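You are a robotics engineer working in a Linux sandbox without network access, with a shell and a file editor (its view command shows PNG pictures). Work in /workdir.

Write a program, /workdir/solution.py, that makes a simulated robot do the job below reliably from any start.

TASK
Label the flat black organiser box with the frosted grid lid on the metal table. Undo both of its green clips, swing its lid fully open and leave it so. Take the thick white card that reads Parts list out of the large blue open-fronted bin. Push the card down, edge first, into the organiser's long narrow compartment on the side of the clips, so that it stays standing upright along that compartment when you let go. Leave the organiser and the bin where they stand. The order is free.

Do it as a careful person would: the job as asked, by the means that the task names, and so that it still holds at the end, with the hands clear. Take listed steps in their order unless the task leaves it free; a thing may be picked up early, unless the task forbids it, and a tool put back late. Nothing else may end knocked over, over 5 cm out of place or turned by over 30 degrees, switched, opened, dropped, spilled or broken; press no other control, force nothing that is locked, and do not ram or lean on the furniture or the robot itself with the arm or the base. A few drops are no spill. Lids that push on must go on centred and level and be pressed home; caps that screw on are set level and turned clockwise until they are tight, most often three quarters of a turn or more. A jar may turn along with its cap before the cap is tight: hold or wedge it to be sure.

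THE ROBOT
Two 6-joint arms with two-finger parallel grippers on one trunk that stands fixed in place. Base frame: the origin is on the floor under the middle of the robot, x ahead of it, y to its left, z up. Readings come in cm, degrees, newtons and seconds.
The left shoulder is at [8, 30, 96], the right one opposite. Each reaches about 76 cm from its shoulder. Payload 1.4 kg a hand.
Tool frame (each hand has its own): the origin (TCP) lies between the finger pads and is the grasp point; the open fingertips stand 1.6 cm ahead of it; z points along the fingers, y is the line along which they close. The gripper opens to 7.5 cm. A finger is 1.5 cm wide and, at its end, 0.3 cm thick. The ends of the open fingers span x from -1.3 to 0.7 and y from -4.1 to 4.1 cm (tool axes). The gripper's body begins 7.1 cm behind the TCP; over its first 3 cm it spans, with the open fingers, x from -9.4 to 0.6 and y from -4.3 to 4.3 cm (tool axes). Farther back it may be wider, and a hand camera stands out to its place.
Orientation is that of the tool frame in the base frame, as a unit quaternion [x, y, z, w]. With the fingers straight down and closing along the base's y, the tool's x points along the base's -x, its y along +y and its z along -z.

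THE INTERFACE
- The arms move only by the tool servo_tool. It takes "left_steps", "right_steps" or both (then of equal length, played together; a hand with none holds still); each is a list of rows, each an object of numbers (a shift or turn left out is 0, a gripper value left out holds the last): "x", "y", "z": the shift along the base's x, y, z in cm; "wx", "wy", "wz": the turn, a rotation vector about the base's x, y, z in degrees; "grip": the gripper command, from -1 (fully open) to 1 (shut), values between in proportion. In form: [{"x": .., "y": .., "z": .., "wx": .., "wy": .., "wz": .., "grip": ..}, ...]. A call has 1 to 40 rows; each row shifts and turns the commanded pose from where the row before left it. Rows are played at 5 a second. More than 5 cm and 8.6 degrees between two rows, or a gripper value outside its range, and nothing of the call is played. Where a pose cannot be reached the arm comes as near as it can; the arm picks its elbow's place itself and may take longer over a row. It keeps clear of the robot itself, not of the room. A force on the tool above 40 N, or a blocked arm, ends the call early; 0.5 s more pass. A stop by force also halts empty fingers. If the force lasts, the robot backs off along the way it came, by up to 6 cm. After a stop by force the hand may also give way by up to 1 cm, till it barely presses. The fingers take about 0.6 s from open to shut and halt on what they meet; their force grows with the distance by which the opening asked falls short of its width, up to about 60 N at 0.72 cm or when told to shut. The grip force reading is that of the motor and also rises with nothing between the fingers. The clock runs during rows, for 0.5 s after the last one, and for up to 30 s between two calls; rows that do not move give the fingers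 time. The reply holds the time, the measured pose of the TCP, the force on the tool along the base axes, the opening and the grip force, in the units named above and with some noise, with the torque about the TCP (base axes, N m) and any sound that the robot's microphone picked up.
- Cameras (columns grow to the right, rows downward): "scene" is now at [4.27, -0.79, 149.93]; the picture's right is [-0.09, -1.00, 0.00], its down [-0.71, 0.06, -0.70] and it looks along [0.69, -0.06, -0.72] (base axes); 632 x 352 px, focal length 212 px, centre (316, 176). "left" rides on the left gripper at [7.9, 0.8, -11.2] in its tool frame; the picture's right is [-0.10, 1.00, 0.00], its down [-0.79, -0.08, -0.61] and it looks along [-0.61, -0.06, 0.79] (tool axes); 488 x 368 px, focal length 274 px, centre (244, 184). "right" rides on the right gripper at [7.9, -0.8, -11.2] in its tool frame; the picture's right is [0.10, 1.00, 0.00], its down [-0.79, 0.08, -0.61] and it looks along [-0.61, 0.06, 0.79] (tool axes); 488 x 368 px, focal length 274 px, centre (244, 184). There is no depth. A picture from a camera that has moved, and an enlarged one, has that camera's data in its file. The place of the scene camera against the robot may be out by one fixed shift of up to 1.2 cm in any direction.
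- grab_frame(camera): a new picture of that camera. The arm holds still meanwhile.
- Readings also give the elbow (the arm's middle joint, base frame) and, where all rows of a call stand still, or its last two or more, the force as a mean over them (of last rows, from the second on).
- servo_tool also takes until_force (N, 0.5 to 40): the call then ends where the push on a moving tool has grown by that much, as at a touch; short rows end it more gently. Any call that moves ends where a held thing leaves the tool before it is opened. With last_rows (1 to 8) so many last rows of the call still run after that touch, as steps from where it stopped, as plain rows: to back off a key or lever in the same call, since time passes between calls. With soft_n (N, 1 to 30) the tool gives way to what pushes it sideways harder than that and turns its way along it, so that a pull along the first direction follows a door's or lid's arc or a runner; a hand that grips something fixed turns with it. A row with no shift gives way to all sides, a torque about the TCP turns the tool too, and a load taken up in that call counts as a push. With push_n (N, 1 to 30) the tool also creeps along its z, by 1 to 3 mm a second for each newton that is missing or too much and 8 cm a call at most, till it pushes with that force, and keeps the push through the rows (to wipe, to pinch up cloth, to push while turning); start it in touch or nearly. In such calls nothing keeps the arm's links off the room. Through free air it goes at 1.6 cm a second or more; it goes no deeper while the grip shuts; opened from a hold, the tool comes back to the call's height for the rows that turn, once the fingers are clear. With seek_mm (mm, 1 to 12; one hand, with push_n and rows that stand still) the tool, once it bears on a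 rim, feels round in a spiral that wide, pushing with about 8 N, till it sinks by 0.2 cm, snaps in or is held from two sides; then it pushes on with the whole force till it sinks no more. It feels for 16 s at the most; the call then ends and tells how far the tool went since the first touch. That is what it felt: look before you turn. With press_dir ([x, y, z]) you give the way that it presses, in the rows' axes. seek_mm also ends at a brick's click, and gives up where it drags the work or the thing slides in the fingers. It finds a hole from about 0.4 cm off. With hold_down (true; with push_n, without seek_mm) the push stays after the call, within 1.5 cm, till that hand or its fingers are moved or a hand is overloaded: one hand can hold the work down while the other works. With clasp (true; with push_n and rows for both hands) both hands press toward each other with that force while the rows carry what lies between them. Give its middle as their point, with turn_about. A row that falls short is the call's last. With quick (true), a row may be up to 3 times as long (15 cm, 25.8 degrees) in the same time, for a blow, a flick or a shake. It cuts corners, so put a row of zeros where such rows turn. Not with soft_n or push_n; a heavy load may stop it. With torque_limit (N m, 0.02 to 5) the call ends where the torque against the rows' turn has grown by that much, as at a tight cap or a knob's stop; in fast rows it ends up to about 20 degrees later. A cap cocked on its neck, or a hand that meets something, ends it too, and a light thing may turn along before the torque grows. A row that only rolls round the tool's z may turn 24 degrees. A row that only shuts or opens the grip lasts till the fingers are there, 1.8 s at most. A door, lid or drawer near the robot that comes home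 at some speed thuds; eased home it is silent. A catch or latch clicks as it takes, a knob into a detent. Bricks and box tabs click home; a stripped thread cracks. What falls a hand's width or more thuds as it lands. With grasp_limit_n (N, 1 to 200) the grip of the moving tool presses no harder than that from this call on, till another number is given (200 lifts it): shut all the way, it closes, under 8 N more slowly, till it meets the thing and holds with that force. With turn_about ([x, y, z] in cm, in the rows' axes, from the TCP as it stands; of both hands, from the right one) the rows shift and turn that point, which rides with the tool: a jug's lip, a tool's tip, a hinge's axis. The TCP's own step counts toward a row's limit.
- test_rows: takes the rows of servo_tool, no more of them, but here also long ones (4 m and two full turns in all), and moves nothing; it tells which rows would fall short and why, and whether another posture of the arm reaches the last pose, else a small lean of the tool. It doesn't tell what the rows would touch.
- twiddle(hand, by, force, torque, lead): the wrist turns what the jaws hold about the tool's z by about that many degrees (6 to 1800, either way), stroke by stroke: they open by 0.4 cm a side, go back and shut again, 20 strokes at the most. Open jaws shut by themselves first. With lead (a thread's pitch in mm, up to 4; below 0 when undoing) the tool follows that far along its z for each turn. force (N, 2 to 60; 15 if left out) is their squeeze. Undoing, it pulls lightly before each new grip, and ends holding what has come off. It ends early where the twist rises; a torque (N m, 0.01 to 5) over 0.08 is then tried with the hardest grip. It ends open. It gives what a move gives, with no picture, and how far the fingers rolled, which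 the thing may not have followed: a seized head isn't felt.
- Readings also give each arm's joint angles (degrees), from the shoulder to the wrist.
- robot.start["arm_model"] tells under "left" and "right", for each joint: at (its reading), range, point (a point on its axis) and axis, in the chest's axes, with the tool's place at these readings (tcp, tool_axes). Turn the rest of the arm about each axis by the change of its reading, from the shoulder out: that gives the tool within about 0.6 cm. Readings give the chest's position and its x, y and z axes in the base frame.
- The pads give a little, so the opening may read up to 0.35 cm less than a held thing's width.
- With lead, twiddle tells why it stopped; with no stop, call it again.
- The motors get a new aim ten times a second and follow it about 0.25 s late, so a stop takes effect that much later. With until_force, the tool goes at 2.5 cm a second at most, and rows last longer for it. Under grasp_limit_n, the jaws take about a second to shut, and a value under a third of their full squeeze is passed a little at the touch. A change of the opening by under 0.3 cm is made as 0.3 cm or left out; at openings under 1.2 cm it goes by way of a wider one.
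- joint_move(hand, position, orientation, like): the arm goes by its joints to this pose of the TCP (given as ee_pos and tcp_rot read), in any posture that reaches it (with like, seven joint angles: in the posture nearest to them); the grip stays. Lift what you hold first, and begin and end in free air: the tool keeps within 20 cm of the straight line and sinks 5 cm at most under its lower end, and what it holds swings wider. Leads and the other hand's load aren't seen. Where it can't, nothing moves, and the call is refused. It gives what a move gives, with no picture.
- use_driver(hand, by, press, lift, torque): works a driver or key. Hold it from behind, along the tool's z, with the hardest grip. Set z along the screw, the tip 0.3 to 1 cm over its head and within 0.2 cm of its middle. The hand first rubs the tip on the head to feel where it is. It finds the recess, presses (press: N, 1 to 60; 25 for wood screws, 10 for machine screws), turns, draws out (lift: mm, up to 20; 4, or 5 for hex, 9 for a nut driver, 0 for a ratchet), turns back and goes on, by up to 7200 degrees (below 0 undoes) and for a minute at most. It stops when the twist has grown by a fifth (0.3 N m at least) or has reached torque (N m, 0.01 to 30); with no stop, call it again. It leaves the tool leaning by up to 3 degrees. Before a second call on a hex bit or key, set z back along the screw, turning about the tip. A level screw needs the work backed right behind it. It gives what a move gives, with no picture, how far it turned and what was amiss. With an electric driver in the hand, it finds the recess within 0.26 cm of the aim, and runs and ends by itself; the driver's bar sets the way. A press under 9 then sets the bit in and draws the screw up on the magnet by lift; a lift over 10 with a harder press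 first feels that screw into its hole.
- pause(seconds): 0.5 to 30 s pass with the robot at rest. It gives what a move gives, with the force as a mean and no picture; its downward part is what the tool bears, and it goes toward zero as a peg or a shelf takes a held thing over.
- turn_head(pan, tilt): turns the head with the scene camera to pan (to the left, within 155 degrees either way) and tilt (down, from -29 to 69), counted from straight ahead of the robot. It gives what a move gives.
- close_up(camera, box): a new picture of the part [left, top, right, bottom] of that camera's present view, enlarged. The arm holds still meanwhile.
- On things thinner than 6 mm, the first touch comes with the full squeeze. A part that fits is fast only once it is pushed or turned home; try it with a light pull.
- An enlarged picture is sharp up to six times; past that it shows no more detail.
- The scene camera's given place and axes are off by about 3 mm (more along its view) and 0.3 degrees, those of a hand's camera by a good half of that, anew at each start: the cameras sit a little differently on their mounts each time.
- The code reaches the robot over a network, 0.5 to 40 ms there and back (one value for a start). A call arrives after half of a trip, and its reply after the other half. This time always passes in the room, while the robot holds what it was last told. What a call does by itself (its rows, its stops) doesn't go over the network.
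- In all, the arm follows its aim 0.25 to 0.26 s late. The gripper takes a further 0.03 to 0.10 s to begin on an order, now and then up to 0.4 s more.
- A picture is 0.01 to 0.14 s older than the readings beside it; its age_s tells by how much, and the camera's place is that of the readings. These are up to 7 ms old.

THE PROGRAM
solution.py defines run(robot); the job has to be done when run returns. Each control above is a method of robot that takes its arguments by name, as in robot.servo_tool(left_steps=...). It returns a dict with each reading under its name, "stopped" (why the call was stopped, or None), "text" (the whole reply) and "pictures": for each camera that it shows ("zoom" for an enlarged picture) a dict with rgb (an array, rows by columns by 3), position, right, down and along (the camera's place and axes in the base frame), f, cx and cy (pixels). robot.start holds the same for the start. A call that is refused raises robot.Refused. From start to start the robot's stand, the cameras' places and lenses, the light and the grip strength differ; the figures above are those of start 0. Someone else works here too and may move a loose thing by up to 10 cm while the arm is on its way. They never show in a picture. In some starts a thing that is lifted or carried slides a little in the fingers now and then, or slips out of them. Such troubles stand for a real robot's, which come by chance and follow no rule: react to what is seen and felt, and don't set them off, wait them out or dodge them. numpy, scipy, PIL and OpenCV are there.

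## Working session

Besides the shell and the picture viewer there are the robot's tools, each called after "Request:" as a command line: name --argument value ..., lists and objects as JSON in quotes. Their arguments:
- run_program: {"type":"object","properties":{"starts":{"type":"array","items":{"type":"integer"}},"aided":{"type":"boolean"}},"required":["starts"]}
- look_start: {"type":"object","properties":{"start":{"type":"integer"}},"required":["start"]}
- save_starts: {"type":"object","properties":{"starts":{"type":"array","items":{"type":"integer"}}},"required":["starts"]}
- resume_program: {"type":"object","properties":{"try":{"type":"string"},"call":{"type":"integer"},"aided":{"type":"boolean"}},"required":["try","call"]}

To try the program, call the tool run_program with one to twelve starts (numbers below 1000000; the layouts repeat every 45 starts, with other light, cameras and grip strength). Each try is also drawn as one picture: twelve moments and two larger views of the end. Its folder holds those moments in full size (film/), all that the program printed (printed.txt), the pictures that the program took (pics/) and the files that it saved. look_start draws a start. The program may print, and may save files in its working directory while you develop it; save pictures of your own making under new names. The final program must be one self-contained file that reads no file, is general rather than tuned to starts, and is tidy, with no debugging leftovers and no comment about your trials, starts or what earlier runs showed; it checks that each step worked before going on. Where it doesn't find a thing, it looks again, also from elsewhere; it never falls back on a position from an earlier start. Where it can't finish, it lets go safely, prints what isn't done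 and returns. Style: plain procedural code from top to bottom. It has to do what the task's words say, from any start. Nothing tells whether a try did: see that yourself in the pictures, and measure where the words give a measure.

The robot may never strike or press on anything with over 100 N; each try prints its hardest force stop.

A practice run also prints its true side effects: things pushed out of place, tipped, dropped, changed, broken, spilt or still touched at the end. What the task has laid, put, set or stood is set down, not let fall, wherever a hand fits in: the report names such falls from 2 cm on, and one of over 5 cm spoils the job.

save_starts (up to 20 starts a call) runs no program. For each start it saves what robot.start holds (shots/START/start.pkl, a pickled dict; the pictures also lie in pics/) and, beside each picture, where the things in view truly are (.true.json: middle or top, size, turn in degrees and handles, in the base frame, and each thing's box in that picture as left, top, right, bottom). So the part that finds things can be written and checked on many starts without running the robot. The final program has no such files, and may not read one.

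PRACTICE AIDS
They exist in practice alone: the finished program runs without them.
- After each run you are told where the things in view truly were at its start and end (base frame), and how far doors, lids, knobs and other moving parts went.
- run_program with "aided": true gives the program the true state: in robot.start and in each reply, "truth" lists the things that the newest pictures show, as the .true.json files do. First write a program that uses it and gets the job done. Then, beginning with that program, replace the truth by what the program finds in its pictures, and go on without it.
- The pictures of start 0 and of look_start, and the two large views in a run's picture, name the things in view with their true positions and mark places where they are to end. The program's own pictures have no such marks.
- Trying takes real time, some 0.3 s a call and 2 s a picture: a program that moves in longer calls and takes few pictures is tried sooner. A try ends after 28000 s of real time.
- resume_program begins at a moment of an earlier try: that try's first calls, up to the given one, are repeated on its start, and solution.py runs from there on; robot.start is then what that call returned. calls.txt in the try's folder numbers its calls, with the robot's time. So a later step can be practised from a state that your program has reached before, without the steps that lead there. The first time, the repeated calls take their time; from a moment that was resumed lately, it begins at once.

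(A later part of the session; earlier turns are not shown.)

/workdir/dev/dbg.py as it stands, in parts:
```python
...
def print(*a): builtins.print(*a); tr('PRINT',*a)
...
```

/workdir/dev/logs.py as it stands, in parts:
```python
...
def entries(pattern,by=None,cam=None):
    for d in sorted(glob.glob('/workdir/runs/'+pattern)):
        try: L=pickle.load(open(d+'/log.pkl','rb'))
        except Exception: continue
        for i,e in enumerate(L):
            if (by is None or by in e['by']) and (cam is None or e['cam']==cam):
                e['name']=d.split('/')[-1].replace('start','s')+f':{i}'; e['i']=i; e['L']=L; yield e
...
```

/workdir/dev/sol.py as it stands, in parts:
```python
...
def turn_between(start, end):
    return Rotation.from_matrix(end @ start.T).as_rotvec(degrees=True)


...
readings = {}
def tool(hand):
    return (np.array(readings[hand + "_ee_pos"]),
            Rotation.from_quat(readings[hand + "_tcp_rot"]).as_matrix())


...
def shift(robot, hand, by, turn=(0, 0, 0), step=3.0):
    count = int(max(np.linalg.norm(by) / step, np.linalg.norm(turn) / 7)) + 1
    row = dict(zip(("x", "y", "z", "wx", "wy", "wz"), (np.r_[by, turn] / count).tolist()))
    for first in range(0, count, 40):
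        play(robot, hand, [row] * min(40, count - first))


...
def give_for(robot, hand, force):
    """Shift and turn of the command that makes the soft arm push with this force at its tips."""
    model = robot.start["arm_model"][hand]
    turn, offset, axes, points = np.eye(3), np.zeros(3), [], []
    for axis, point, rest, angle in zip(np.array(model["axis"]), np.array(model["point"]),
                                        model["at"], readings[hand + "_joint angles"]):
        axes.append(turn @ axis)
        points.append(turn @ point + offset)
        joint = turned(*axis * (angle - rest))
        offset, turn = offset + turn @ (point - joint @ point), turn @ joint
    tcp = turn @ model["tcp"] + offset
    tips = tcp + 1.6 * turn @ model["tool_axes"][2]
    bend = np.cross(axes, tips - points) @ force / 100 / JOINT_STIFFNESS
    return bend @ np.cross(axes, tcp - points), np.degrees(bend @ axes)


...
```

Request:
run_program --starts '[3,5,6,7,8,9,10,11]' --aided true

```text
start 3: the program ran to its end; ended at 179 s after 145 calls; force stops 0; side effects: none; picture: runs/022_start3/film.png
truly, at the start (base frame, cm): near organiser front clip middle [50.7, -18.0, 89.3], turned to 0.0 degrees (shut 0.0, open 75.0); near organiser rear clip middle [50.7, -2.0, 89.3], turned to 0.0 degrees (shut 0.0, open 75.0); near organiser lid middle [58.6, -10.0, 90.4], turned to -0.0 degrees (shut 0.0, open 105.0); parts manual middle [61.0, 13.9, 93.6], turned -90.0 degrees; near organiser compartment top [55.3, -10.0, 85.4], turned 0.0 degrees; stacking bin middle [61.0, 22.0, 91.2], turned -90.0 degrees; parts organiser middle [59.0, -10.0, 87.5], turned 0.0 degrees; front pull cord middle [78.7, -17.5, 86.1]; cabinet latch middle [47.6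, 59.7, 59.5], turned to -0.0 degrees (shut 0.0, open 90.0); control cabinet door middle [48.0, 37.1, 47.0], turned to 0.0 degrees (shut 0.0, open 115.0); round flask middle [81.8, 39.5, 91.8], turned -90.0 degrees
truly, at the end (base frame, cm): near organiser front clip middle [50.5, -18.7, 87.0], turned to 75.0 degrees (shut 0.0, open 75.0); near organiser rear clip middle [49.7, -2.7, 87.0], turned to 75.0 degrees (shut 0.0, open 75.0); near organiser lid middle [69.4, -9.7, 97.8], turned to 105.0 degrees (shut 0.0, open 105.0); parts manual middle [55.2, -10.6, 93.6], turned -177.0 degrees; near organiser compartment top [56.2, -10.4, 85.4], turned 3.0 degrees; stacking bin middle [61.0, 22.0, 91.2], turned -90.0 degrees
truly, parts that move: near organiser front clip turns from 0 (shut) to 75 (open) degrees: 0 at the start, 0 to 75 on the way, 75 at the end; near organiser rear clip turns from 0 (shut) to 75 (open) degrees: 0 at the start, 0 to 75 on the way, 75 at the end; near organiser lid turns from 0 (shut) to 105 (open) degrees: -0 at the start, -0 to 105 on the way, 105 at the end; cabinet latch turns from 0 (shut) to 90 (open) degrees: -0 at the start, -0 to -0 on the way, -0 at the end; control cabinet door turns from 0 (shut) to 115 (open) degrees: 0 at the start, 0 to 0 on the way, 0 at the end; waffle iron lid turns from 0 (shut) to 100 (open) degrees: -0 at the start, -0 to -0 on the way, -0 at the end; browning dial turns from 0 (shut) to 240 (open) degrees: 0 at the start, 0 to 0 on the way, 0 at the end
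The clips are undone, the lid is open and the card stands in the organiser.

start 5: the program ran to its end; ended at 172 s after 149 calls; force stops 0; side effects: none; picture: runs/022_start5/film.png
truly, at the start (base frame, cm): near organiser front clip middle [40.7, -13.0, 89.3], turned to 0.0 degrees (shut 0.0, open 75.0); near organiser rear clip middle [40.7, 3.0, 89.3], turned to 0.0 degrees (shut 0.0, open 75.0); near organiser lid middle [48.6, -5.0, 90.4], turned to -0.0 degrees (shut 0.0, open 105.0); parts manual middle [51.0, 18.9, 93.6], turned -90.0 degrees; stacking bin middle [51.0, 27.0, 91.2], turned -90.0 degrees; parts organiser middle [49.0, -5.0, 87.5], turned 0.0 degrees; front pull cord middle [68.7, -12.5, 86.1]; lid pull block middle [73.5, -11.2, 86.8], turned -90.0 degrees; waffle iron lid middle [79.5, -29.6, 92.5], turned to -0.0 degrees (shut 0.0, open 100.0); waffle iron middle [79.9, -29.6, 87.7], turned -90.0 degrees; rear pull cord middle [75.5, -11.0, 86.2]; browning dial middle [80.5, -29.6, 95.4], turned to 0.0 degrees (shut 0.0, open 240.0); paper towel middle [82.8, -29.0, 85.0], its own corners [[65.8, -18.0, 85.0], [65.8, -40.0, 85.0], [99.8, -40.0, 85.0], [99.8, -18.0, 85.0]], 100% lying open; round flask middle [71.8, 44.5, 91.8], turned -90.0 degrees; control cabinet door middle [38.0, 42.1, 47.0], turned to 0.0 degrees (shut 0.0, open 115.0)
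truly, at the end (base frame, cm): near organiser front clip middle [39.4, -13.0, 87.0], turned to 75.0 degrees (shut 0.0, open 75.0); near organiser rear clip middle [39.3, 3.0, 87.0], turned to 75.0 degrees (shut 0.0, open 75.0); near organiser lid middle [58.7, -5.0, 97.8], turned to 105.0 degrees (shut 0.0, open 105.0); parts manual middle [44.5, -5.3, 93.6], turned 179.0 degrees; near organiser compartment top [45.5, -5.0, 85.4], turned 0.0 degrees; stacking bin middle [51.0, 27.0, 91.2], turned -90.0 degrees; parts organiser middle [49.2, -5.0, 87.5], turned 0.0 degrees
truly, parts that move: near organiser front clip turns from 0 (shut) to 75 (open) degrees: 0 at the start, 0 to 75 on the way, 75 at the end; near organiser rear clip turns from 0 (shut) to 75 (open) degrees: 0 at the start, 0 to 75 on the way, 75 at the end; near organiser lid turns from 0 (shut) to 105 (open) degrees: -0 at the start, -0 to 105 on the way, 105 at the end; waffle iron lid turns from 0 (shut) to 100 (open) degrees: -0 at the start, -0 to -0 on the way, -0 at the end; browning dial turns from 0 (shut) to 240 (open) degrees: 0 at the start, 0 to 0 on the way, 0 at the end; control cabinet door turns from 0 (shut) to 115 (open) degrees: 0 at the start, 0 to 0 on the way, 0 at the end
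The clips are undone, the lid is open and the card stands in the organiser.

start 6: the program ran to its end; ended at 226 s after 152 calls; force stops 0; side effects: none; picture: runs/022_start6/film.png
truly, at the start (base frame, cm): near organiser front clip middle [45.7, -23.0, 89.3], turned to 0.0 degrees (shut 0.0, open 75.0); near organiser rear clip middle [45.7, -7.0, 89.3], turned to 0.0 degrees (shut 0.0, open 75.0); near organiser lid middle [53.6, -15.0, 90.4], turned to -0.0 degrees (shut 0.0, open 105.0); parts manual middle [56.0, 8.9, 93.6], turned -90.0 degrees; parts organiser middle [54.0, -15.0, 87.5], turned 0.0 degrees; stacking bin middle [56.0, 17.0, 91.2], turned -90.0 degrees; front pull cord middle [73.7, -22.5, 86.1]; cabinet latch middle [42.6, 54.7, 59.5], turned to -0.0 degrees (shut 0.0, open 90.0); lid pull block middle [78.5, -21.2, 86.8], turned -90.0 degrees; rear pull cord middle [80.5, -21.0, 86.2]; control cabinet door middle [43.0, 32.1, 47.0], turned to 0.0 degrees (shut 0.0, open 115.0)
truly, at the end (base frame, cm): near organiser front clip middle [46.2, -23.4, 89.3], turned to 0.0 degrees (shut 0.0, open 75.0); near organiser rear clip middle [45.0, -7.4, 87.0], turned to 75.0 degrees (shut 0.0, open 75.0); near organiser lid middle [54.3, -15.5, 90.4], turned to -0.0 degrees (shut 0.0, open 105.0); parts manual middle [56.0, 8.9, 93.6], turned -90.0 degrees; near organiser compartment top [51.0, -15.5, 85.4], turned -1.0 degrees; stacking bin middle [56.0, 17.0, 91.2], turned -90.0 degrees; parts organiser middle [54.7, -15.5, 87.5], turned -1.0 degrees
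truly, parts that move: near organiser front clip turns from 0 (shut) to 75 (open) degrees: 0 at the start, 0 to 0 on the way, 0 at the end; near organiser rear clip turns from 0 (shut) to 75 (open) degrees: 0 at the start, 0 to 75 on the way, 75 at the end; near organiser lid turns from 0 (shut) to 105 (open) degrees: -0 at the start, -0 to -0 on the way, -0 at the end; cabinet latch turns from 0 (shut) to 90 (open) degrees: -0 at the start, -0 to -0 on the way, -0 at the end; control cabinet door turns from 0 (shut) to 115 (open) degrees: 0 at the start, 0 to 0 on the way, 0 at the end; waffle iron lid turns from 0 (shut) to 100 (open) degrees: -0 at the start, -0 to -0 on the way, -0 at the end; browning dial turns from 0 (shut) to 240 (open) degrees: 0 at the start, 0 to 0 on the way, 0 at the end
Looking again: the left hand was stopped: stopped in row 18 (left hand): the arm was blocked (hand on something outside); the commanded pose is now the measured one
Looking again: the left hand was stopped: stopped in row 18 (left hand): the arm was blocked (hand on something outside); the commanded pose is now the measured one
Looking again: the left hand was stopped: stopped in row 18 (left hand): the arm was blocked (hand on something outside); the commanded pose is now the measured one
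Looking again: the left hand was stopped: stopped in row 18 (left hand): the arm was blocked (hand on something outside); the commanded pose is now the measured one
Looking again: the left hand was stopped: stopped in row 18 (left hand): the arm was blocked (hand on something outside); the commanded pose is now the measured one
Looking again: the left hand was stopped: stopped in row 18 (left hand): the arm was blocked (hand on something outside); the commanded pose is now the measured one
Not done: undo the clips, open the lid, stand the card in the organiser (no tries are left).

start 7: the program ran to its end; ended at 179 s after 147 calls; force stops 0; side effects: none; picture: runs/022_start7/film.png
truly, at the start (base frame, cm): near organiser front clip middle [45.7, -18.0, 89.3], turned to 0.0 degrees (shut 0.0, open 75.0); near organiser rear clip middle [45.7, -2.0, 89.3], turned to 0.0 degrees (shut 0.0, open 75.0); near organiser lid middle [53.6, -10.0, 90.4], turned to -0.0 degrees (shut 0.0, open 105.0); parts manual middle [56.0, 13.9, 93.6], turned -90.0 degrees; near organiser compartment top [50.3, -10.0, 85.4], turned 0.0 degrees; parts organiser middle [54.0, -10.0, 87.5], turned 0.0 degrees; stacking bin middle [56.0, 22.0, 91.2], turned -90.0 degrees; front pull cord middle [73.7, -17.5, 86.1]; lid pull block middle [78.5, -16.2, 86.8], turned -90.0 degrees; rear pull cord middle [80.5, -16.0, 86.2]; cabinet latch middle [42.6, 59.7, 59.5], turned to -0.0 degrees (shut 0.0, open 90.0); control cabinet door middle [43.0, 37.1, 47.0], turned to 0.0 degrees (shut 0.0, open 115.0)
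truly, at the end (base frame, cm): near organiser front clip middle [45.6, -18.9, 87.0], turned to 75.0 degrees (shut 0.0, open 75.0); near organiser rear clip middle [45.1, -2.9, 87.0], turned to 75.0 degrees (shut 0.0, open 75.0); near organiser lid middle [64.7, -10.2, 97.8], turned to 105.0 degrees (shut 0.0, open 105.0); parts manual middle [50.5, -11.0, 93.6], turned -178.0 degrees; near organiser compartment top [51.5, -10.7, 85.4], turned 2.0 degrees; stacking bin middle [56.0, 22.0, 91.2], turned -90.0 degrees; parts organiser middle [55.2, -10.6, 87.5], turned 2.0 degrees
truly, parts that move: near organiser front clip turns from 0 (shut) to 75 (open) degrees: 0 at the start, 0 to 75 on the way, 75 at the end; near organiser rear clip turns from 0 (shut) to 75 (open) degrees: 0 at the start, 0 to 75 on the way, 75 at the end; near organiser lid turns from 0 (shut) to 105 (open) degrees: -0 at the start, -0 to 105 on the way, 105 at the end; cabinet latch turns from 0 (shut) to 90 (open) degrees: -0 at the start, -0 to -0 on the way, -0 at the end; control cabinet door turns from 0 (shut) to 115 (open) degrees: 0 at the start, 0 to 0 on the way, 0 at the end; waffle iron lid turns from 0 (shut) to 100 (open) degrees: -0 at the start, -0 to -0 on the way, -0 at the end; browning dial turns from 0 (shut) to 240 (open) degrees: 0 at the start, 0 to 0 on the way, 0 at the end
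The clips are undone, the lid is open and the card stands in the organiser.

start 8: the program ran to its end; ended at 235 s after 153 calls; force stops 0; side effects: none; picture: runs/022_start8/film.png
truly, at the start (base frame, cm): near organiser front clip middle [50.7, -18.0, 89.3], turned to 0.0 degrees (shut 0.0, open 75.0); near organiser rear clip middle [50.7, -2.0, 89.3], turned to 0.0 degrees (shut 0.0, open 75.0); near organiser lid middle [58.6, -10.0, 90.4], turned to -0.0 degrees (shut 0.0, open 105.0); parts manual middle [61.0, 13.9, 93.6], turned -90.0 degrees; near organiser compartment top [55.3, -10.0, 85.4], turned 0.0 degrees; stacking bin middle [61.0, 22.0, 91.2], turned -90.0 degrees; parts organiser middle [59.0, -10.0, 87.5], turned 0.0 degrees; front pull cord middle [78.7, -17.5, 86.1]; cabinet latch middle [47.6, 59.7, 59.5], turned to -0.0 degrees (shut 0.0, open 90.0); control cabinet door middle [48.0, 37.1, 47.0], turned to 0.0 degrees (shut 0.0, open 115.0); round flask middle [81.8, 39.5, 91.8], turned -90.0 degrees
truly, at the end (base frame, cm): near organiser front clip middle [50.7, -18.0, 89.3], turned to 0.0 degrees (shut 0.0, open 75.0); near organiser rear clip middle [49.2, -2.0, 87.0], turned to 75.0 degrees (shut 0.0, open 75.0); near organiser lid middle [58.6, -10.0, 90.4], turned to -0.0 degrees (shut 0.0, open 105.0); parts manual middle [61.0, 13.9, 93.6], turned -90.0 degrees; near organiser compartment top [55.3, -10.0, 85.4], turned 0.0 degrees; stacking bin middle [61.0, 22.0, 91.2], turned -90.0 degrees
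truly, parts that move: near organiser front clip turns from 0 (shut) to 75 (open) degrees: 0 at the start, 0 to 0 on the way, 0 at the end; near organiser rear clip turns from 0 (shut) to 75 (open) degrees: 0 at the start, 0 to 75 on the way, 75 at the end; near organiser lid turns from 0 (shut) to 105 (open) degrees: -0 at the start, -0 to -0 on the way, -0 at the end; cabinet latch turns from 0 (shut) to 90 (open) degrees: -0 at the start, -0 to -0 on the way, -0 at the end; control cabinet door turns from 0 (shut) to 115 (open) degrees: 0 at the start, 0 to 0 on the way, 0 at the end; waffle iron lid turns from 0 (shut) to 100 (open) degrees: -0 at the start, -0 to -0 on the way, -0 at the end; browning dial turns from 0 (shut) to 240 (open) degrees: 0 at the start, 0 to 0 on the way, 0 at the end
Looking again: the left hand was stopped: stopped in row 18 (left hand): the arm was blocked (hand on something outside); the commanded pose is now the measured one
Looking again: the left hand was stopped: stopped in row 18 (left hand): the arm was blocked (hand on something outside); the commanded pose is now the measured one
Looking again: the left hand was stopped: stopped in row 18 (left hand): the arm was blocked (hand on something outside); the commanded pose is now the measured one
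Looking again: the left hand was stopped: stopped in row 18 (left hand): the arm was blocked (hand on something outside); the commanded pose is now the measured one
Looking again: the left hand was stopped: stopped in row 18 (left hand): the arm was blocked (hand on something outside); the commanded pose is now the measured one
Looking again: the left hand was stopped: stopped in row 18 (left hand): the arm was blocked (hand on something outside); the commanded pose is now the measured one
Not done: undo the clips, open the lid, stand the card in the organiser (no tries are left).

start 9: the program ran to its end; ended at 179 s after 149 calls; force stops 0; side effects: none; picture: runs/022_start9/film.png
truly, at the start (base frame, cm): near organiser front clip middle [40.7, -18.0, 89.3], turned to 0.0 degrees (shut 0.0, open 75.0); near organiser rear clip middle [40.7, -2.0, 89.3], turned to 0.0 degrees (shut 0.0, open 75.0); near organiser lid middle [48.6, -10.0, 90.4], turned to -0.0 degrees (shut 0.0, open 105.0); parts manual middle [51.0, 13.9, 93.6], turned -90.0 degrees; parts organiser middle [49.0, -10.0, 87.5], turned 0.0 degrees; stacking bin middle [51.0, 22.0, 91.2], turned -90.0 degrees; front pull cord middle [68.7, -17.5, 86.1]; lid pull block middle [73.5, -16.2, 86.8], turned -90.0 degrees; rear pull cord middle [75.5, -16.0, 86.2]; waffle iron lid middle [79.5, -34.6, 92.5], turned to -0.0 degrees (shut 0.0, open 100.0); waffle iron middle [79.9, -34.6, 87.7], turned -90.0 degrees; browning dial middle [80.5, -34.6, 95.4], turned to 0.0 degrees (shut 0.0, open 240.0); cabinet latch middle [37.6, 59.7, 59.5], turned to -0.0 degrees (shut 0.0, open 90.0); round flask middle [71.8, 39.5, 91.8], turned -90.0 degrees; control cabinet door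 middle [38.0, 37.1, 47.0], turned to 0.0 degrees (shut 0.0, open 115.0); paper towel middle [82.8, -34.0, 85.0], its own corners [[65.8, -23.0, 85.0], [65.8, -45.0, 85.0], [99.8, -45.0, 85.0], [99.8, -23.0, 85.0]], 100% lying open
truly, at the end (base frame, cm): near organiser front clip middle [39.8, -18.1, 87.0], turned to 75.0 degrees (shut 0.0, open 75.0); near organiser rear clip middle [39.6, -2.1, 87.0], turned to 75.0 degrees (shut 0.0, open 75.0); near organiser lid middle [59.1, -9.9, 97.8], turned to 105.0 degrees (shut 0.0, open 105.0); parts manual middle [45.0, -10.4, 93.6], turned -179.0 degrees; near organiser compartment top [45.8, -10.0, 85.4], turned 1.0 degrees; stacking bin middle [51.0, 22.0, 91.2], turned -90.0 degrees; parts organiser middle [49.5, -10.0, 87.5], turned 1.0 degrees
truly, parts that move: near organiser front clip turns from 0 (shut) to 75 (open) degrees: 0 at the start, 0 to 75 on the way, 75 at the end; near organiser rear clip turns from 0 (shut) to 75 (open) degrees: 0 at the start, 0 to 75 on the way, 75 at the end; near organiser lid turns from 0 (shut) to 105 (open) degrees: -0 at the start, -0 to 105 on the way, 105 at the end; waffle iron lid turns from 0 (shut) to 100 (open) degrees: -0 at the start, -0 to -0 on the way, -0 at the end; browning dial turns from 0 (shut) to 240 (open) degrees: 0 at the start, 0 to 0 on the way, 0 at the end; cabinet latch turns from 0 (shut) to 90 (open) degrees: -0 at the start, -0 to -0 on the way, -0 at the end; control cabinet door turns from 0 (shut) to 115 (open) degrees: 0 at the start, 0 to 0 on the way, 0 at the end
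The clips are undone, the lid is open and the card stands in the organiser.

start 10: the program ran to its end; ended at 171 s after 146 calls; force stops 0; side effects: none; picture: runs/022_start10/film.png
truly, at the start (base frame, cm): near organiser front clip middle [40.7, -13.0, 89.3], turned to 0.0 degrees (shut 0.0, open 75.0); near organiser rear clip middle [40.7, 3.0, 89.3], turned to 0.0 degrees (shut 0.0, open 75.0); near organiser lid middle [48.6, -5.0, 90.4], turned to -0.0 degrees (shut 0.0, open 105.0); parts manual middle [51.0, 18.9, 93.6], turned -90.0 degrees; stacking bin middle [51.0, 27.0, 91.2], turned -90.0 degrees; parts organiser middle [49.0, -5.0, 87.5], turned 0.0 degrees; front pull cord middle [68.7, -12.5, 86.1]; lid pull block middle [73.5, -11.2, 86.8], turned -90.0 degrees; waffle iron lid middle [79.5, -29.6, 92.5], turned to -0.0 degrees (shut 0.0, open 100.0); waffle iron middle [79.9, -29.6, 87.7], turned -90.0 degrees; rear pull cord middle [75.5, -11.0, 86.2]; browning dial middle [80.5, -29.6, 95.4], turned to 0.0 degrees (shut 0.0, open 240.0); paper towel middle [82.8, -29.0, 85.0], its own corners [[65.8, -18.0, 85.0], [65.8, -40.0, 85.0], [99.8, -40.0, 85.0], [99.8, -18.0, 85.0]], 100% lying open; round flask middle [71.8, 44.5, 91.8], turned -90.0 degrees; control cabinet door middle [38.0, 42.1, 47.0], turned to 0.0 degrees (shut 0.0, open 115.0)
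truly, at the end (base frame, cm): near organiser front clip middle [40.0, -13.2, 87.0], turned to 75.0 degrees (shut 0.0, open 75.0); near organiser rear clip middle [39.7, 2.8, 87.0], turned to 75.0 degrees (shut 0.0, open 75.0); near organiser lid middle [59.3, -4.8, 97.8], turned to 105.0 degrees (shut 0.0, open 105.0); parts manual middle [45.2, -5.6, 93.6], turned -180.0 degrees; near organiser compartment top [46.0, -5.1, 85.4], turned 1.0 degrees; stacking bin middle [51.0, 27.0, 91.2], turned -90.0 degrees; parts organiser middle [49.7, -5.0, 87.5], turned 1.0 degrees
truly, parts that move: near organiser front clip turns from 0 (shut) to 75 (open) degrees: 0 at the start, 0 to 75 on the way, 75 at the end; near organiser rear clip turns from 0 (shut) to 75 (open) degrees: 0 at the start, 0 to 75 on the way, 75 at the end; near organiser lid turns from 0 (shut) to 105 (open) degrees: -0 at the start, -0 to 105 on the way, 105 at the end; waffle iron lid turns from 0 (shut) to 100 (open) degrees: -0 at the start, -0 to -0 on the way, -0 at the end; browning dial turns from 0 (shut) to 240 (open) degrees: 0 at the start, 0 to 0 on the way, 0 at the end; control cabinet door turns from 0 (shut) to 115 (open) degrees: 0 at the start, 0 to 0 on the way, 0 at the end
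The clips are undone, the lid is open and the card stands in the organiser.

start 11: the program ran to its end; ended at 181 s after 151 calls; force stops 0; side effects: none; picture: runs/022_start11/film.png
truly, at the start (base frame, cm): near organiser front clip middle [45.7, -23.0, 89.3], turned to 0.0 degrees (shut 0.0, open 75.0); near organiser rear clip middle [45.7, -7.0, 89.3], turned to 0.0 degrees (shut 0.0, open 75.0); near organiser lid middle [53.6, -15.0, 90.4], turned to -0.0 degrees (shut 0.0, open 105.0); parts manual middle [56.0, 8.9, 93.6], turned -90.0 degrees; parts organiser middle [54.0, -15.0, 87.5], turned 0.0 degrees; stacking bin middle [56.0, 17.0, 91.2], turned -90.0 degrees; front pull cord middle [73.7, -22.5, 86.1]; lid pull block middle [78.5, -21.2, 86.8], turned -90.0 degrees; cabinet latch middle [42.6, 54.7, 59.5], turned to -0.0 degrees (shut 0.0, open 90.0); rear pull cord middle [80.5, -21.0, 86.2]; control cabinet door middle [43.0, 32.1, 47.0], turned to 0.0 degrees (shut 0.0, open 115.0)
truly, at the end (base frame, cm): near organiser front clip middle [45.3, -23.6, 87.0], turned to 75.0 degrees (shut 0.0, open 75.0); near organiser rear clip middle [44.6, -7.6, 87.0], turned to 75.0 degrees (shut 0.0, open 75.0); near organiser lid middle [64.3, -14.7, 97.8], turned to 105.0 degrees (shut 0.0, open 105.0); parts manual middle [49.9, -15.2, 93.6], turned -178.0 degrees; near organiser compartment top [51.1, -15.3, 85.4], turned 2.0 degrees; stacking bin middle [56.0, 17.0, 91.2], turned -90.0 degrees; parts organiser middle [54.8, -15.1, 87.5], turned 2.0 degrees
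truly, parts that move: near organiser front clip turns from 0 (shut) to 75 (open) degrees: 0 at the start, 0 to 75 on the way, 75 at the end; near organiser rear clip turns from 0 (shut) to 75 (open) degrees: 0 at the start, 0 to 75 on the way, 75 at the end; near organiser lid turns from 0 (shut) to 105 (open) degrees: -0 at the start, -0 to 105 on the way, 105 at the end; cabinet latch turns from 0 (shut) to 90 (open) degrees: -0 at the start, -0 to -0 on the way, -0 at the end; control cabinet door turns from 0 (shut) to 115 (open) degrees: 0 at the start, 0 to 0 on the way, 0 at the end; waffle iron lid turns from 0 (shut) to 100 (open) degrees: -0 at the start, -0 to -0 on the way, -0 at the end; browning dial turns from 0 (shut) to 240 (open) degrees: 0 at the start, 0 to 0 on the way, 0 at the end
The clips are undone, the lid is open and the card stands in the organiser.
```

```bash
cd /workdir; for s in 3 7; do grep -E '   ,|JUMP' runs/022_start$s/trace.txt | cut -c1-100 | awk '{printf "%s %s est %s F %s true %s %s org %s%s%s %s\n",$1,$3,$4,$5,$8,$9,$11,$12,$13,$14}' ; done; head -12 runs/022_start8/trace.txt | cut -c1-200; grep -h JUMP runs/022*/trace.txt | head; grep -n -i block -B3 runs/022_start8/calls.txt | head -12 | cut -c1-300
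```

```text
29 left est -1 F 2.5 true 0.0 0.3 org [59.0,-10.0,87.5] 0.0
31 left est 5 F 2 true 0.0 1.9 org [59.0,-10.0,87.5] 0.0
32 left est 7 F 3 true 0.0 3.6 org [59.0,-10.0,87.5] 0.0
32 left est 8 F 4 true 0.0 4.2 org [59.0,-10.0,87.5] 0.0
34 left est 29 F 2 true 0.0 24.3 org [59.0,-10.0,87.5] 0.0
34 left est 60 F 2 true 0.0 57.5 org [59.0,-10.0,87.5] 0.0
77 right est -1 F 2.5 true 0.0 75.0 org [59.0,-9.9,87.5] 0.0
78 right est 4 F 2 true 2.4 75.0 org [59.0,-9.9,87.5] 0.0
79 right est 5 F 3 true 3.3 75.0 org [59.0,-9.9,87.5] 0.0
80 right est 6 F 4 true 3.6 75.0 org [59.0,-9.9,87.5] 0.0
81 right est 7 F 5 true 4.1 75.0 org [59.0,-9.9,87.5] 0.0
82 right est 28 F 2 true 23.5 75.0 org [59.0,-9.9,87.5] 0.0
83 right est 60 F 2 true 58.2 75.0 org [59.0,-10.0,87.5] 0.0
84 right est 77 F 2 true 75.0 75.0 org [59.0,-10.0,87.5] 0.0
29 left est 0 F 2.5 true 0.0 0.0 org [54.0,-10.0,87.5] 0.0
31 left est 6 F 2 true 0.0 2.3 org [54.0,-10.0,87.5] 0.0
32 left est 9 F 3 true 0.0 4.7 org [54.0,-10.0,87.5] 0.0
33 left est 10 F 4 true 0.0 5.1 org [54.0,-10.0,87.5] 0.0
34 left est 12 F 5 true 0.0 6.0 org [54.0,-10.0,87.5] 0.0
34 left est 14 F 6 true 0.0 7.4 org [54.0,-10.0,87.5] 0.0
36 left est 55 F 2 true 0.0 52.6 org [54.0,-10.0,87.5] 0.0
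37 left est 74 F 2 true 0.0 75.0 org [54.0,-10.0,87.5] 0.0
78 right est 0 F 2.5 true 0.0 75.0 org [54.4,-10.3,87.5] -1.0
80 right est 4 F 2 true 2.8 75.0 org [54.4,-10.3,87.5] -1.0
81 right est 6 F 3 true 4.4 75.0 org [54.4,-10.3,87.5] -1.0
82 right est 7 F 4 true 5.0 75.0 org [54.4,-10.3,87.5] -1.0
82 right est 9 F 5 true 6.2 75.0 org [54.4,-10.3,87.5] -1.0
83 right est 44 F 2 true 40.7 75.0 org [54.4,-10.3,87.5] -1.0
84 right est 66 F 2 true 63.3 75.0 org [54.4,-10.3,87.5] -1.0
86 right est 78 F 2 true 75.0 75.0 org [54.4,-10.3,87.5] -1.0
    6 find_organiser [ 58.95 -10.32  86.04] 0.2 [ 0.11 -0.17] | org [59.0, -10.0, 87.5] 0.0 0 clips 0.0 0.0 lid -0.0
   17 sight left greenness [-0.29 -0.08  0.8   1.36 -0.64  1.43] 0.99
   24 sight left greenness [-0.33 -0.09  0.83  1.4  -0.63  1.52] 0.98
   31    , left 0 2.5 | clips 0.0 0.0 org [59.0, -10.0, 87.5] 0.0 0
   32    , left 6 2 | clips 0.0 1.4 org [59.0, -10.0, 87.5] 0.0 0
   33    , left 6 3 | clips 0.0 1.8 org [59.0, -10.0, 87.5] 0.0 0
   34    , left 7 4 | clips 0.0 1.9 org [59.0, -10.0, 87.5] 0.0 0
   35    , left 8 5 | clips 0.0 2.2 org [59.0, -10.0, 87.5] 0.0 0
   36    , left 16 2 | clips 0.0 3.4 org [59.0, -10.0, 87.5] 0.0 0
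   37    , left 16 3 | clips 0.0 5.1 org [59.0, -10.0, 87.5] 0.0 0
   38    , left 17 4 | clips 0.0 5.5 org [59.0, -10.0, 87.5] 0.0 0
   39    , left 19 5 | clips 0.0 6.1 org [59.0, -10.0, 87.5] 0.0 0
```

```bash
cd /workdir; for s in 3 7 11 6; do grep -E 'find_org' runs/022_start$s/trace.txt | cut -d'|' -f2 | head -5; echo; done;  grep -vE '   [,.]' runs/022_start8/trace.txt | sed -n 4,9p | cut -c1-300; sed -n 38,50p runs/022_start8/calls.txt | cut -c1-250; ls runs/022_start8
```

```text
 org [59.0, -10.0, 87.5] 0.0 0 clips 0.0 0.0 lid -0.0
 org [59.0, -10.0, 87.5] 0.0 0 clips 0.0 75.0 lid -0.0
 org [59.1, -9.9, 87.5] 0.0 0 clips 75.0 75.0 lid -0.0
 org [59.9, -10.2, 87.5] 3.0 0 clips 75.0 75.0 lid 105.0
 org [59.9, -10.2, 87.5] 3.0 0 clips 75.0 75.0 lid 105.0

 org [54.0, -10.0, 87.5] 0.0 0 clips 0.0 0.0 lid -0.0
 org [54.1, -10.1, 87.5] 0.0 0 clips 0.0 75.0 lid -0.0
 org [54.5, -10.3, 87.5] 0.0 0 clips 75.0 75.0 lid -0.0
 org [55.2, -10.6, 87.5] 2.0 0 clips 75.0 75.0 lid 105.0
 org [55.2, -10.6, 87.5] 2.0 0 clips 75.0 75.0 lid 105.0

 org [54.0, -15.0, 87.5] 0.0 0 clips 0.0 0.0 lid -0.0
 org [54.2, -14.9, 87.5] 1.0 0 clips 75.0 0.0 lid -0.0
 org [54.2, -14.9, 87.5] 1.0 0 clips 75.0 75.0 lid -0.0
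 org [54.8, -15.1, 87.5] 2.0 0 clips 75.0 75.0 lid 105.0
 org [54.8, -15.1, 87.5] 2.0 0 clips 75.0 75.0 lid 105.0

 org [54.0, -15.0, 87.5] 0.0 0 clips 0.0 0.0 lid -0.0
 org [54.2, -15.1, 87.5] -1.0 0 clips 0.0 75.0 lid -0.0
 org [54.3, -15.3, 87.5] -1.0 0 clips 0.0 75.0 lid -0.0
 org [54.4, -15.3, 87.5] -1.0 0 clips 0.0 75.0 lid -0.0
 org [54.5, -15.4, 87.5] -1.0 0 clips 0.0 75.0 lid -0.0

   57 find_organiser [ 59.06 -10.36  85.96] -0.0 [-0.23 75.14] | org [59.0, -10.0, 87.5] 0.0 0 clips 0.0 75.0 lid -0.0
   70 sight right greenness [ 0.06 -0.1   1.68  1.71 -3.59 -2.52] 0.97
   73 NOTE ['undo_clip'] stopped in row 18 (left hand): the arm was blocked (hand on something outside); the commanded pose is now the measured one
   78 PRINT Looking again: the left hand was stopped: stopped in row 18 (left hand): the arm was blocked (hand on something outside); the commanded pose is now the measured one
   88 find_organiser [ 59.04 -10.35  86.  ] -0.0 [-0.18 75.35] | org [59.0, -10.0, 87.5] 0.0 0 clips 0.0 75.0 lid -0.0
   99 sight right greenness [ 0.07 -0.12  1.72  1.83 -3.71 -2.32] 0.98
38 46.6 s servo_tool
39 47.5 s servo_tool
40 49.3 s servo_tool
41 52.6 s servo_tool
42 55.1 s servo_tool
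43 57.4 s servo_tool
44 57.5 s grab_frame
45 57.5 s close_up
46 59.0 s servo_tool
47 62.5 s servo_tool
48 64.1 s servo_tool
49 65.4 s servo_tool
50 67.6 s servo_tool
calls.txt
film
film.png
log.pkl
pics
printed.txt
solution.py
trace.txt
```

```bash
cd /workdir; grep -h -i "blocked" runs/0[01]*/printed.txt runs/02[01]*/trace.txt runs/020*/printed.txt 2>/dev/null | cut -c1-200 | sort | uniq -c | head; cat > dev/t6.py <<'E'
import sys; sys.path.insert(0,'/workdir/dev'); from logs import *
exec(open('/workdir/dev/sol.py').read())
np.set_printoptions(precision=1,suppress=True,linewidth=170)
class R: start=pickle.load(open('/workdir/shots/0/start.pkl','rb'))
for s in (3,5,6,7,8,9,10,11):
    E=list(entries(f'022_start{s}','undo_clip'))
    seen=set()
    for e in E:
        h='left' if e['cam']=='right' else 'right'
        readings.update(e['r']); g,t=give_for(R,h,[0,0,-12]); k=min(1,8.5/np.linalg.norm(g))
        first=h not in seen; seen.add(h)
        if e['i']<12: print(e['name'],h,'pre ' if first else 'post',tool(h)[0],g*k,t*k,round(np.linalg.norm(t*k),1),round(12*k,1),e['r'][h+'_force'])
E
python dev/t6.py | grep -v right
```

```text
      1 NOTE t 112.4 stops so far: 4 stopped in row 25 (left hand): the arm was blocked (hand on something outside); the commanded pose is now the measured one
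      1 NOTE t 114.7 stops so far: 4 stopped in row 25 (left hand): the arm was blocked (hand on something outside); the commanded pose is now the measured one
      1 NOTE t 141.4 stops so far: 5 stopped in row 25 (left hand): the arm was blocked (hand on something outside); the commanded pose is now the measured one
      1 NOTE t 144.4 stops so far: 5 stopped in row 25 (left hand): the arm was blocked (hand on something outside); the commanded pose is now the measured one
      1 NOTE t 25.6 stops so far: 1 stopped in row 25 (left hand): the arm was blocked (hand on something outside); the commanded pose is now the measured one
      1 NOTE t 25.7 stops so far: 1 stopped in row 25 (left hand): the arm was blocked (hand on something outside); the commanded pose is now the measured one
      1 NOTE t 54.4 stops so far: 2 stopped in row 25 (left hand): the arm was blocked (hand on something outside); the commanded pose is now the measured one
      1 NOTE t 55.2 stops so far: 2 stopped in row 25 (left hand): the arm was blocked (hand on something outside); the commanded pose is now the measured one
      1 NOTE t 83.5 stops so far: 3 stopped in row 25 (left hand): the arm was blocked (hand on something outside); the commanded pose is now the measured one
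      1 NOTE t 85.0 stops so far: 3 stopped in row 25 (left hand): the arm was blocked (hand on something outside); the commanded pose is now the measured one
022_s3:9 left pre  [54.7 -6.  97.6] [-2.7  2.  -7.8] [ 8.6 11.6 -0.1] 14.4 8.5 [-5.8, 4.4, -1.4]
022_s3:10 left post [55.9 -6.  91.9] [-3.1  2.2 -7.6] [ 8.2 11.3 -0.1] 13.9 8.2 [-0.2, -0.4, 8.6]
022_s5:9 left pre  [44.6 -1.  97.2] [-1.9  1.5 -5.1] [ 6.6  8.4 -0.1] 10.7 12 [-4.3, 3.8, -1.5]
022_s5:10 left post [45.4 -0.8 92.1] [-2.2  1.7 -5.1] [ 6.3  8.2 -0. ] 10.3 12 [-0.2, -0.1, 15.8]
022_s6:9 left pre  [ 50.6 -11.   97.1] [-2.6  2.3 -7.8] [ 9.7 10.6 -0.4] 14.4 8.4 [-4.9, 5.5, -1.5]
022_s7:9 left pre  [49.8 -6.6 97.6] [-2.9  2.4 -7.6] [ 9.6 11.6 -0.2] 15.1 10.3 [-4.7, 5.0, -1.5]
022_s7:10 left post [50.8 -6.4 93.2] [-3.2  2.6 -7.4] [ 9.2 11.3 -0.1] 14.5 9.9 [-4.3, 1.9, 16.0]
022_s8:9 left pre  [55.4 -6.8 97.9] [-2.6  1.9 -7.9] [ 8.5 11.4 -0.1] 14.3 8.1 [-5.9, 4.4, -0.9]
022_s9:5 left pre  [44.5 -6.9 97.5] [-2.7  2.4 -6.9] [ 9.8 10.6 -0.3] 14.4 12 [-5.3, 4.8, -2.3]
022_s9:6 left post [45.8 -5.3 92.7] [-3.1  2.7 -6.8] [ 9.3 10.7 -0.2] 14.2 12 [-4.5, 4.1, 11.6]
022_s10:9 left pre  [45.2 -1.6 97.2] [-2.1  1.7 -5.5] [ 7.2  9.1 -0.1] 11.6 12 [-0.6, 1.2, 0.4]
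022_s10:10 left post [45.9 -0.5 92.1] [-2.6  1.9 -5.4] [ 6.8  9.  -0. ] 11.3 12 [-1.0, 0.0, 12.7]
022_s11:5 left pre  [ 49.6 -11.   96.5] [-2.6  2.4 -7.7] [ 9.9 10.5 -0.4] 14.5 8.7 [-5.3, 3.7, -1.8]
022_s11:6 left post [ 51.5 -11.8  92.7] [-2.7  2.5 -7.7] [ 9.5 10.2 -0.4] 14.0 8.1 [-0.1, 0.0, 11.1]
```

```bash
cd /workdir; sed -n 50,62p runs/022_start8/calls.txt; cat dev/sol.py > solution.py; cat >> solution.py <<'E'

def run(robot):
    readings.update(robot.start)
    np.set_printoptions(precision=1,suppress=True)
    robot.start['arm_model']=ARM
    for mode in ('small','noturn'):
        p0,a0=tool('left'); g,t=give_for(robot,'left',[0,0,-12]); k=np.linalg.norm(g); g,t=g/k,t/k
        if mode=='noturn': t=t*0.5
        n=0
        try:
            for d in (5,1,1,1,.5,.5,.5,.5,1,1,1,1):
                shift(robot,'left',g*d,t*d,step=0.5); n+=d
                print(mode,n,round(np.linalg.norm(t*n),1),tool('left')[0]-p0,turn_between(a0,tool('left')[1]),readings['left_force'][2])
            shift(robot,'left',-g*n,-t*n,step=1)
        except RuntimeError as x: print('blocked',n+d)
E
python - <<'E'
import pickle
m=pickle.load(open('/workdir/shots/8/start.pkl','rb'))['arm_model']
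open('/workdir/solution.py','a').write('\nARM='+repr(m)+'\n')
E
```

```text
50 67.6 s servo_tool
51 68.7 s servo_tool
52 69.5 s servo_tool
53 69.5 s grab_frame
54 71.0 s servo_tool
55 71.8 s servo_tool
56 72.9 s servo_tool
57 77.5 s servo_tool
58 80.1 s servo_tool
59 83.8 s servo_tool
60 85.6 s servo_tool
61 87.5 s servo_tool
62 87.6 s grab_frame
```

Request:
resume_program --try "022_start8" --call 56

```text
start 8: the program ran to its end; ended at 87 s after 9 calls; force stops 0; side effects: none; picture: runs/023_start8/film.png
truly, at the start (base frame, cm): near organiser front clip middle [50.7, -18.0, 89.3], turned to 0.0 degrees (shut 0.0, open 75.0); near organiser rear clip middle [50.7, -2.0, 89.3], turned to 0.0 degrees (shut 0.0, open 75.0); near organiser lid middle [58.6, -10.0, 90.4], turned to -0.0 degrees (shut 0.0, open 105.0); parts manual middle [61.0, 13.9, 93.6], turned -90.0 degrees; near organiser compartment top [55.3, -10.0, 85.4], turned 0.0 degrees; stacking bin middle [61.0, 22.0, 91.2], turned -90.0 degrees; parts organiser middle [59.0, -10.0, 87.5], turned 0.0 degrees; front pull cord middle [78.7, -17.5, 86.1]; cabinet latch middle [47.6, 59.7, 59.5], turned to -0.0 degrees (shut 0.0, open 90.0); control cabinet door middle [48.0, 37.1, 47.0], turned to 0.0 degrees (shut 0.0, open 115.0); round flask middle [81.8, 39.5, 91.8], turned -90.0 degrees
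truly, at the end (base frame, cm): near organiser front clip middle [50.7, -18.0, 89.3], turned to 0.0 degrees (shut 0.0, open 75.0); near organiser rear clip middle [49.2, -2.0, 87.0], turned to 75.0 degrees (shut 0.0, open 75.0); near organiser lid middle [58.6, -10.0, 90.4], turned to -0.0 degrees (shut 0.0, open 105.0); parts manual middle [61.0, 13.9, 93.6], turned -90.0 degrees; near organiser compartment top [55.3, -10.0, 85.4], turned 0.0 degrees; parts organiser middle [59.0, -10.0, 87.5], turned 0.0 degrees; front pull cord middle [78.7, -17.5, 86.1]; lid pull block middle [83.5, -16.2, 86.8], turned -90.0 degrees; stacking bin middle [61.0, 22.0, 91.2], turned -90.0 degrees; rear pull cord middle [85.5, -16.0, 86.2]; batter tub middle [90.8, 8.7, 89.5], turned -90.0 degrees; paper towel middle [95.4, -11.9, 85.1], its own corners [[76.0, 1.6, 85.2], [76.0, -25.4, 85.1], [114.9, -25.3, 85.0], [114.6, 1.6, 85.4]], 100% lying open; waffle iron lid middle [89.5, -34.6, 92.5], turned to -0.0 degrees (shut 0.0, open 100.0); waffle iron middle [89.9, -34.6, 87.7], turned -90.0 degrees; browning dial middle [90.5, -34.6, 95.4], turned to 0.0 degrees (shut 0.0, open 240.0); paper towel middle [92.8, -34.0, 85.0], its own corners [[75.8, -23.0, 85.0], [75.8, -45.0, 85.0], [109.8, -45.0, 85.0], [109.8, -23.0, 85.0]], 100% lying open
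truly, parts that move: near organiser front clip turns from 0 (shut) to 75 (open) degrees: 0 at the start, 0 to 0 on the way, 0 at the end; near organiser rear clip turns from 0 (shut) to 75 (open) degrees: 0 at the start, 0 to 75 on the way, 75 at the end; near organiser lid turns from 0 (shut) to 105 (open) degrees: -0 at the start, -0 to -0 on the way, -0 at the end; cabinet latch turns from 0 (shut) to 90 (open) degrees: -0 at the start, -0 to -0 on the way, -0 at the end; control cabinet door turns from 0 (shut) to 115 (open) degrees: 0 at the start, 0 to 0 on the way, 0 at the end; waffle iron lid turns from 0 (shut) to 100 (open) degrees: -0 at the start, -0 to -0 on the way, -0 at the end; browning dial turns from 0 (shut) to 240 (open) degrees: 0 at the start, 0 to 0 on the way, 0 at the end
small 5 8.1 [ 0.1 -0.1 -0.2] [0.5 0.7 0. ] 7.5
small 6 9.8 [ 0.2 -0.3 -0.3] [ 0.3  0.4 -0. ] 9.6
small 7 11.4 [ 0.5 -0.3 -0.4] [0.4 0.5 0.1] 9.2
blocked 8
noturn 5 4.0 [ 0.3 -0.1 -0.6] [-2.3 -3.1  0.1] 3.9
noturn 6 4.8 [ 0.3 -0.2 -0.6] [-2.6 -3.5  0.1] 6.0
noturn 7 5.6 [ 0.3 -0.2 -0.7] [-3.1 -4.3  0.2] 5.8
noturn 8 6.4 [ 0.4 -0.2 -0.7] [-3.4 -4.7  0.2] 7.3
blocked 8.5
```

```bash
cd /workdir; for s in 5 6 8 9 10 11; do echo "start $s: "; grep -E '   ,' runs/022_start$s/trace.txt | awk '{if($3!=h){printf "\n  %s:",$3;h=$3}; printf " %s/%s/F%s",$4,($3=="left"?$8:$7),$5}'; echo; done; grep -h 'PRINT\|NOTE' runs/022_start{3,5,7,9,10,11}/trace.txt | cut -c1-150; for s in 3 5 7 9 10 11; do grep -E 'sight left (wh|bl)|stance' runs/022_start$s/trace.txt | cut -c1-120; done
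```

```text
start 5: 

  left: -1/0.0/F2.5 4/0.0/F2 4/0.0/F3 6/0.0/F4 11/0.0/F2 12/0.0/F3 15/0.0/F4 35/0.0/F2 60/0.0/F2 74/0.0/F2
  right: -1/clips/F2.5 4/clips/F2 6/clips/F3 7/clips/F4 9/clips/F5 35/clips/F2 59/clips/F2 76/clips/F2
start 6: 

  left: 0/0.0/F2.5 8/0.0/F2 10/0.0/F3 13/0.0/F4 31/0.0/F2 59/0.0/F2 75/0.0/F2 77/0.0/F3 78/0.0/F4
start 8: 

  left: 0/0.0/F2.5 6/0.0/F2 6/0.0/F3 7/0.0/F4 8/0.0/F5 16/0.0/F2 16/0.0/F3 17/0.0/F4 19/0.0/F5 39/0.0/F2
start 9: 

  right: 0/clips/F2.5 4/clips/F3.5 6/clips/F4.5 8/clips/F5.5 16/clips/F2 54/clips/F2 72/clips/F2 76/clips/F3
  left: 0/75.0/F2.5 7/75.0/F2 9/75.0/F3 11/75.0/F4 13/75.0/F5 36/75.0/F2 60/75.0/F2 75/75.0/F2 77/75.0/F3 78/75.0/F4
start 10: 

  left: 0/0.0/F2.5 4/0.0/F2 6/0.0/F3 8/0.0/F4 30/0.0/F2 48/0.0/F2 67/0.0/F2
  right: 0/clips/F2.5 4/clips/F2 5/clips/F3 7/clips/F4 9/clips/F5 31/clips/F2 64/clips/F2 75/clips/F2
start 11: 

  right: 0/clips/F2.5 3/clips/F3.5 6/clips/F4.5 8/clips/F5.5 8/clips/F6.5 40/clips/F2 71/clips/F2 77/clips/F2 78/clips/F3
  left: 0/75.0/F2.5 7/75.0/F2 8/75.0/F3 10/75.0/F4 12/75.0/F5 38/75.0/F2 62/75.0/F2 75/75.0/F2 76/75.0/F3 77/75.0/F4 78/75.0/F5
  179 PRINT The clips are undone, the lid is open and the card stands in the organiser.
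  172 PRINT The clips are undone, the lid is open and the card stands in the organiser.
  179 PRINT The clips are undone, the lid is open and the card stands in the organiser.
  179 PRINT The clips are undone, the lid is open and the card stands in the organiser.
  171 PRINT The clips are undone, the lid is open and the card stands in the organiser.
  181 PRINT The clips are undone, the lid is open and the card stands in the organiser.
  138 sight left white_in_bin [-0.38 -0.12  0.8   0.32  0.19 -0.52] 0.58
  141 sight left blueness [-0.09  0.03  1.85  0.79 -0.57 -0.01] 1.0
  161 stance [-3.97 -0.48  2.25] [-0.31 -0.65 -0.17] | card [55.4, -10.7, 96.0] -177.0 0 [87.8, 104.3]
  165 stance [-4.43 -0.24 -0.07] [ 0.23  0.4  -0.06] | card [55.2, -10.6, 93.7] -177.0 1 [85.4, 102.0]
  169 stance [-4.51 -0.27 -0.02] [-0.36  0.15 -0.65] | card [55.2, -10.6, 93.6] -177.0 0 [85.4, 101.9]
  179 stance [-4.39 -0.27 -0.11] [-0.16 -0.23  0.01] | card [55.2, -10.6, 93.6] -177.0 0 [85.4, 101.9]
  135 sight left white_in_bin [ 0.45 -0.57 -1.76  1.21  0.8  -0.31] 0.58
  137 sight left blueness [-0.15 -0.23  1.55  2.7   0.54  0.04] 0.98
  157 stance [-4.   -0.52  1.44] [ 0.08  0.17 -0.22] | card [44.9, -5.5, 95.3] 180.0 0 [87.1, 103.6]
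  160 stance [-4.45 -0.32 -0.21] [ 0.36  0.86 -0.63] | card [44.5, -5.3, 93.7] 179.0 1 [85.4, 102.0]
  163 stance [-4.29 -0.34 -0.32] [ 0.18 -0.4  -0.2 ] | card [44.5, -5.3, 93.6] 179.0 0 [85.4, 101.9]
  172 stance [-4.36 -0.34 -0.27] [ 0.19 -0.13 -0.65] | card [44.5, -5.3, 93.6] 179.0 0 [85.4, 101.9]
  140 sight left white_in_bin [-0.82  0.31 -1.09 -0.72  2.42  0.01] 0.61
  142 sight left blueness [ 0.04 -0.01 -0.25 -1.32  2.05  0.85] 0.99
  162 stance [-3.76 -0.58  2.21] [-0.48 -0.79 -0.44] | card [51.0, -11.2, 96.1] -178.0 1 [87.8, 104.3]
  166 stance [-4.38 -0.29 -0.07] [ 0.41  1.04 -0.31] | card [50.7, -11.0, 93.7] -178.0 2 [85.4, 102.1]
  170 stance [-4.36 -0.33 -0.24] [-0.13 -0.08 -0.43] | card [50.5, -11.0, 93.6] -178.0 0 [85.4, 101.9]
  179 stance [-4.38 -0.34 -0.18] [-0.3  -0.28 -0.62] | card [50.5, -11.0, 93.6] -178.0 0 [85.4, 101.9]
  140 sight left white_in_bin [-0.07 -0.06  1.47 -0.71 -5.54 -0.7 ] 0.48
  143 sight left blueness [-0.12 -0.37  0.05  1.48  0.68  0.56] 0.99
  163 stance [-3.61 -0.6   2.16] [-0.36 -0.67  0.31] | card [45.5, -10.5, 96.0] -179.0 1 [87.8, 104.3]
  166 stance [-4.25 -0.38 -0.13] [ 0.42  0.96 -0.04] | card [45.1, -10.4, 93.7] -179.0 1 [85.4, 102.1]
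  170 stance [-4.18 -0.44 -0.4 ] [-0.13  0.25 -0.16] | card [45.0, -10.4, 93.6] -179.0 0 [85.4, 101.9]
  179 stance [-4.18 -0.44 -0.25] [-0.31 -0.32 -0.08] | card [45.0, -10.4, 93.6] -179.0 0 [85.4, 101.9]
  133 sight left white_in_bin [ 0.11 -0.91  1.4  -3.76 -1.54  0.64] 0.7
  136 sight left blueness [-0.25 -0.76  1.87 -4.16  0.23 -0.42] 0.99
  156 stance [-4.01 -0.63  1.6 ] [ 0.03  0.13 -0.56] | card [45.5, -5.7, 95.5] -179.0 1 [87.2, 103.8]
  159 stance [-4.16 -0.55 -0.27] [ 0.3   0.9  -0.86] | card [45.3, -5.6, 93.7] -180.0 1 [85.4, 102.0]
  163 stance [-4.09 -0.59 -0.48] [-0.1   0.16 -0.77] | card [45.2, -5.6, 93.6] -180.0 0 [85.4, 101.9]
  171 stance [-4.21 -0.58 -0.27] [-0.34 -0.1  -0.78] | card [45.2, -5.6, 93.6] -180.0 0 [85.4, 101.9]
  142 sight left white_in_bin [ 0.05  0.22 -2.23  1.05  2.23  0.47] 0.6
  145 sight left blueness [ 0.19  0.24 -0.5  -0.47  0.92  0.48] 0.98
  164 stance [-3.9  -0.44  1.99] [-0.06 -0.34  0.26] | card [50.5, -15.6, 95.8] -177.0 0 [87.5, 104.0]
  168 stance [-4.64  0.03 -0.06] [ 1.04  1.27 -0.07] | card [50.0, -15.3, 93.8] -178.0 1 [85.4, 102.2]
  171 stance [-4.56 -0.05 -0.28] [-0.02  0.19 -0.15] | card [49.9, -15.2, 93.6] -178.0 0 [85.4, 101.9]
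  181 stance [-4.62 -0.03 -0.17] [-0.15  0.03 -0.05] | card [49.9, -15.2, 93.6] -178.0 0 [85.4, 101.9]
```

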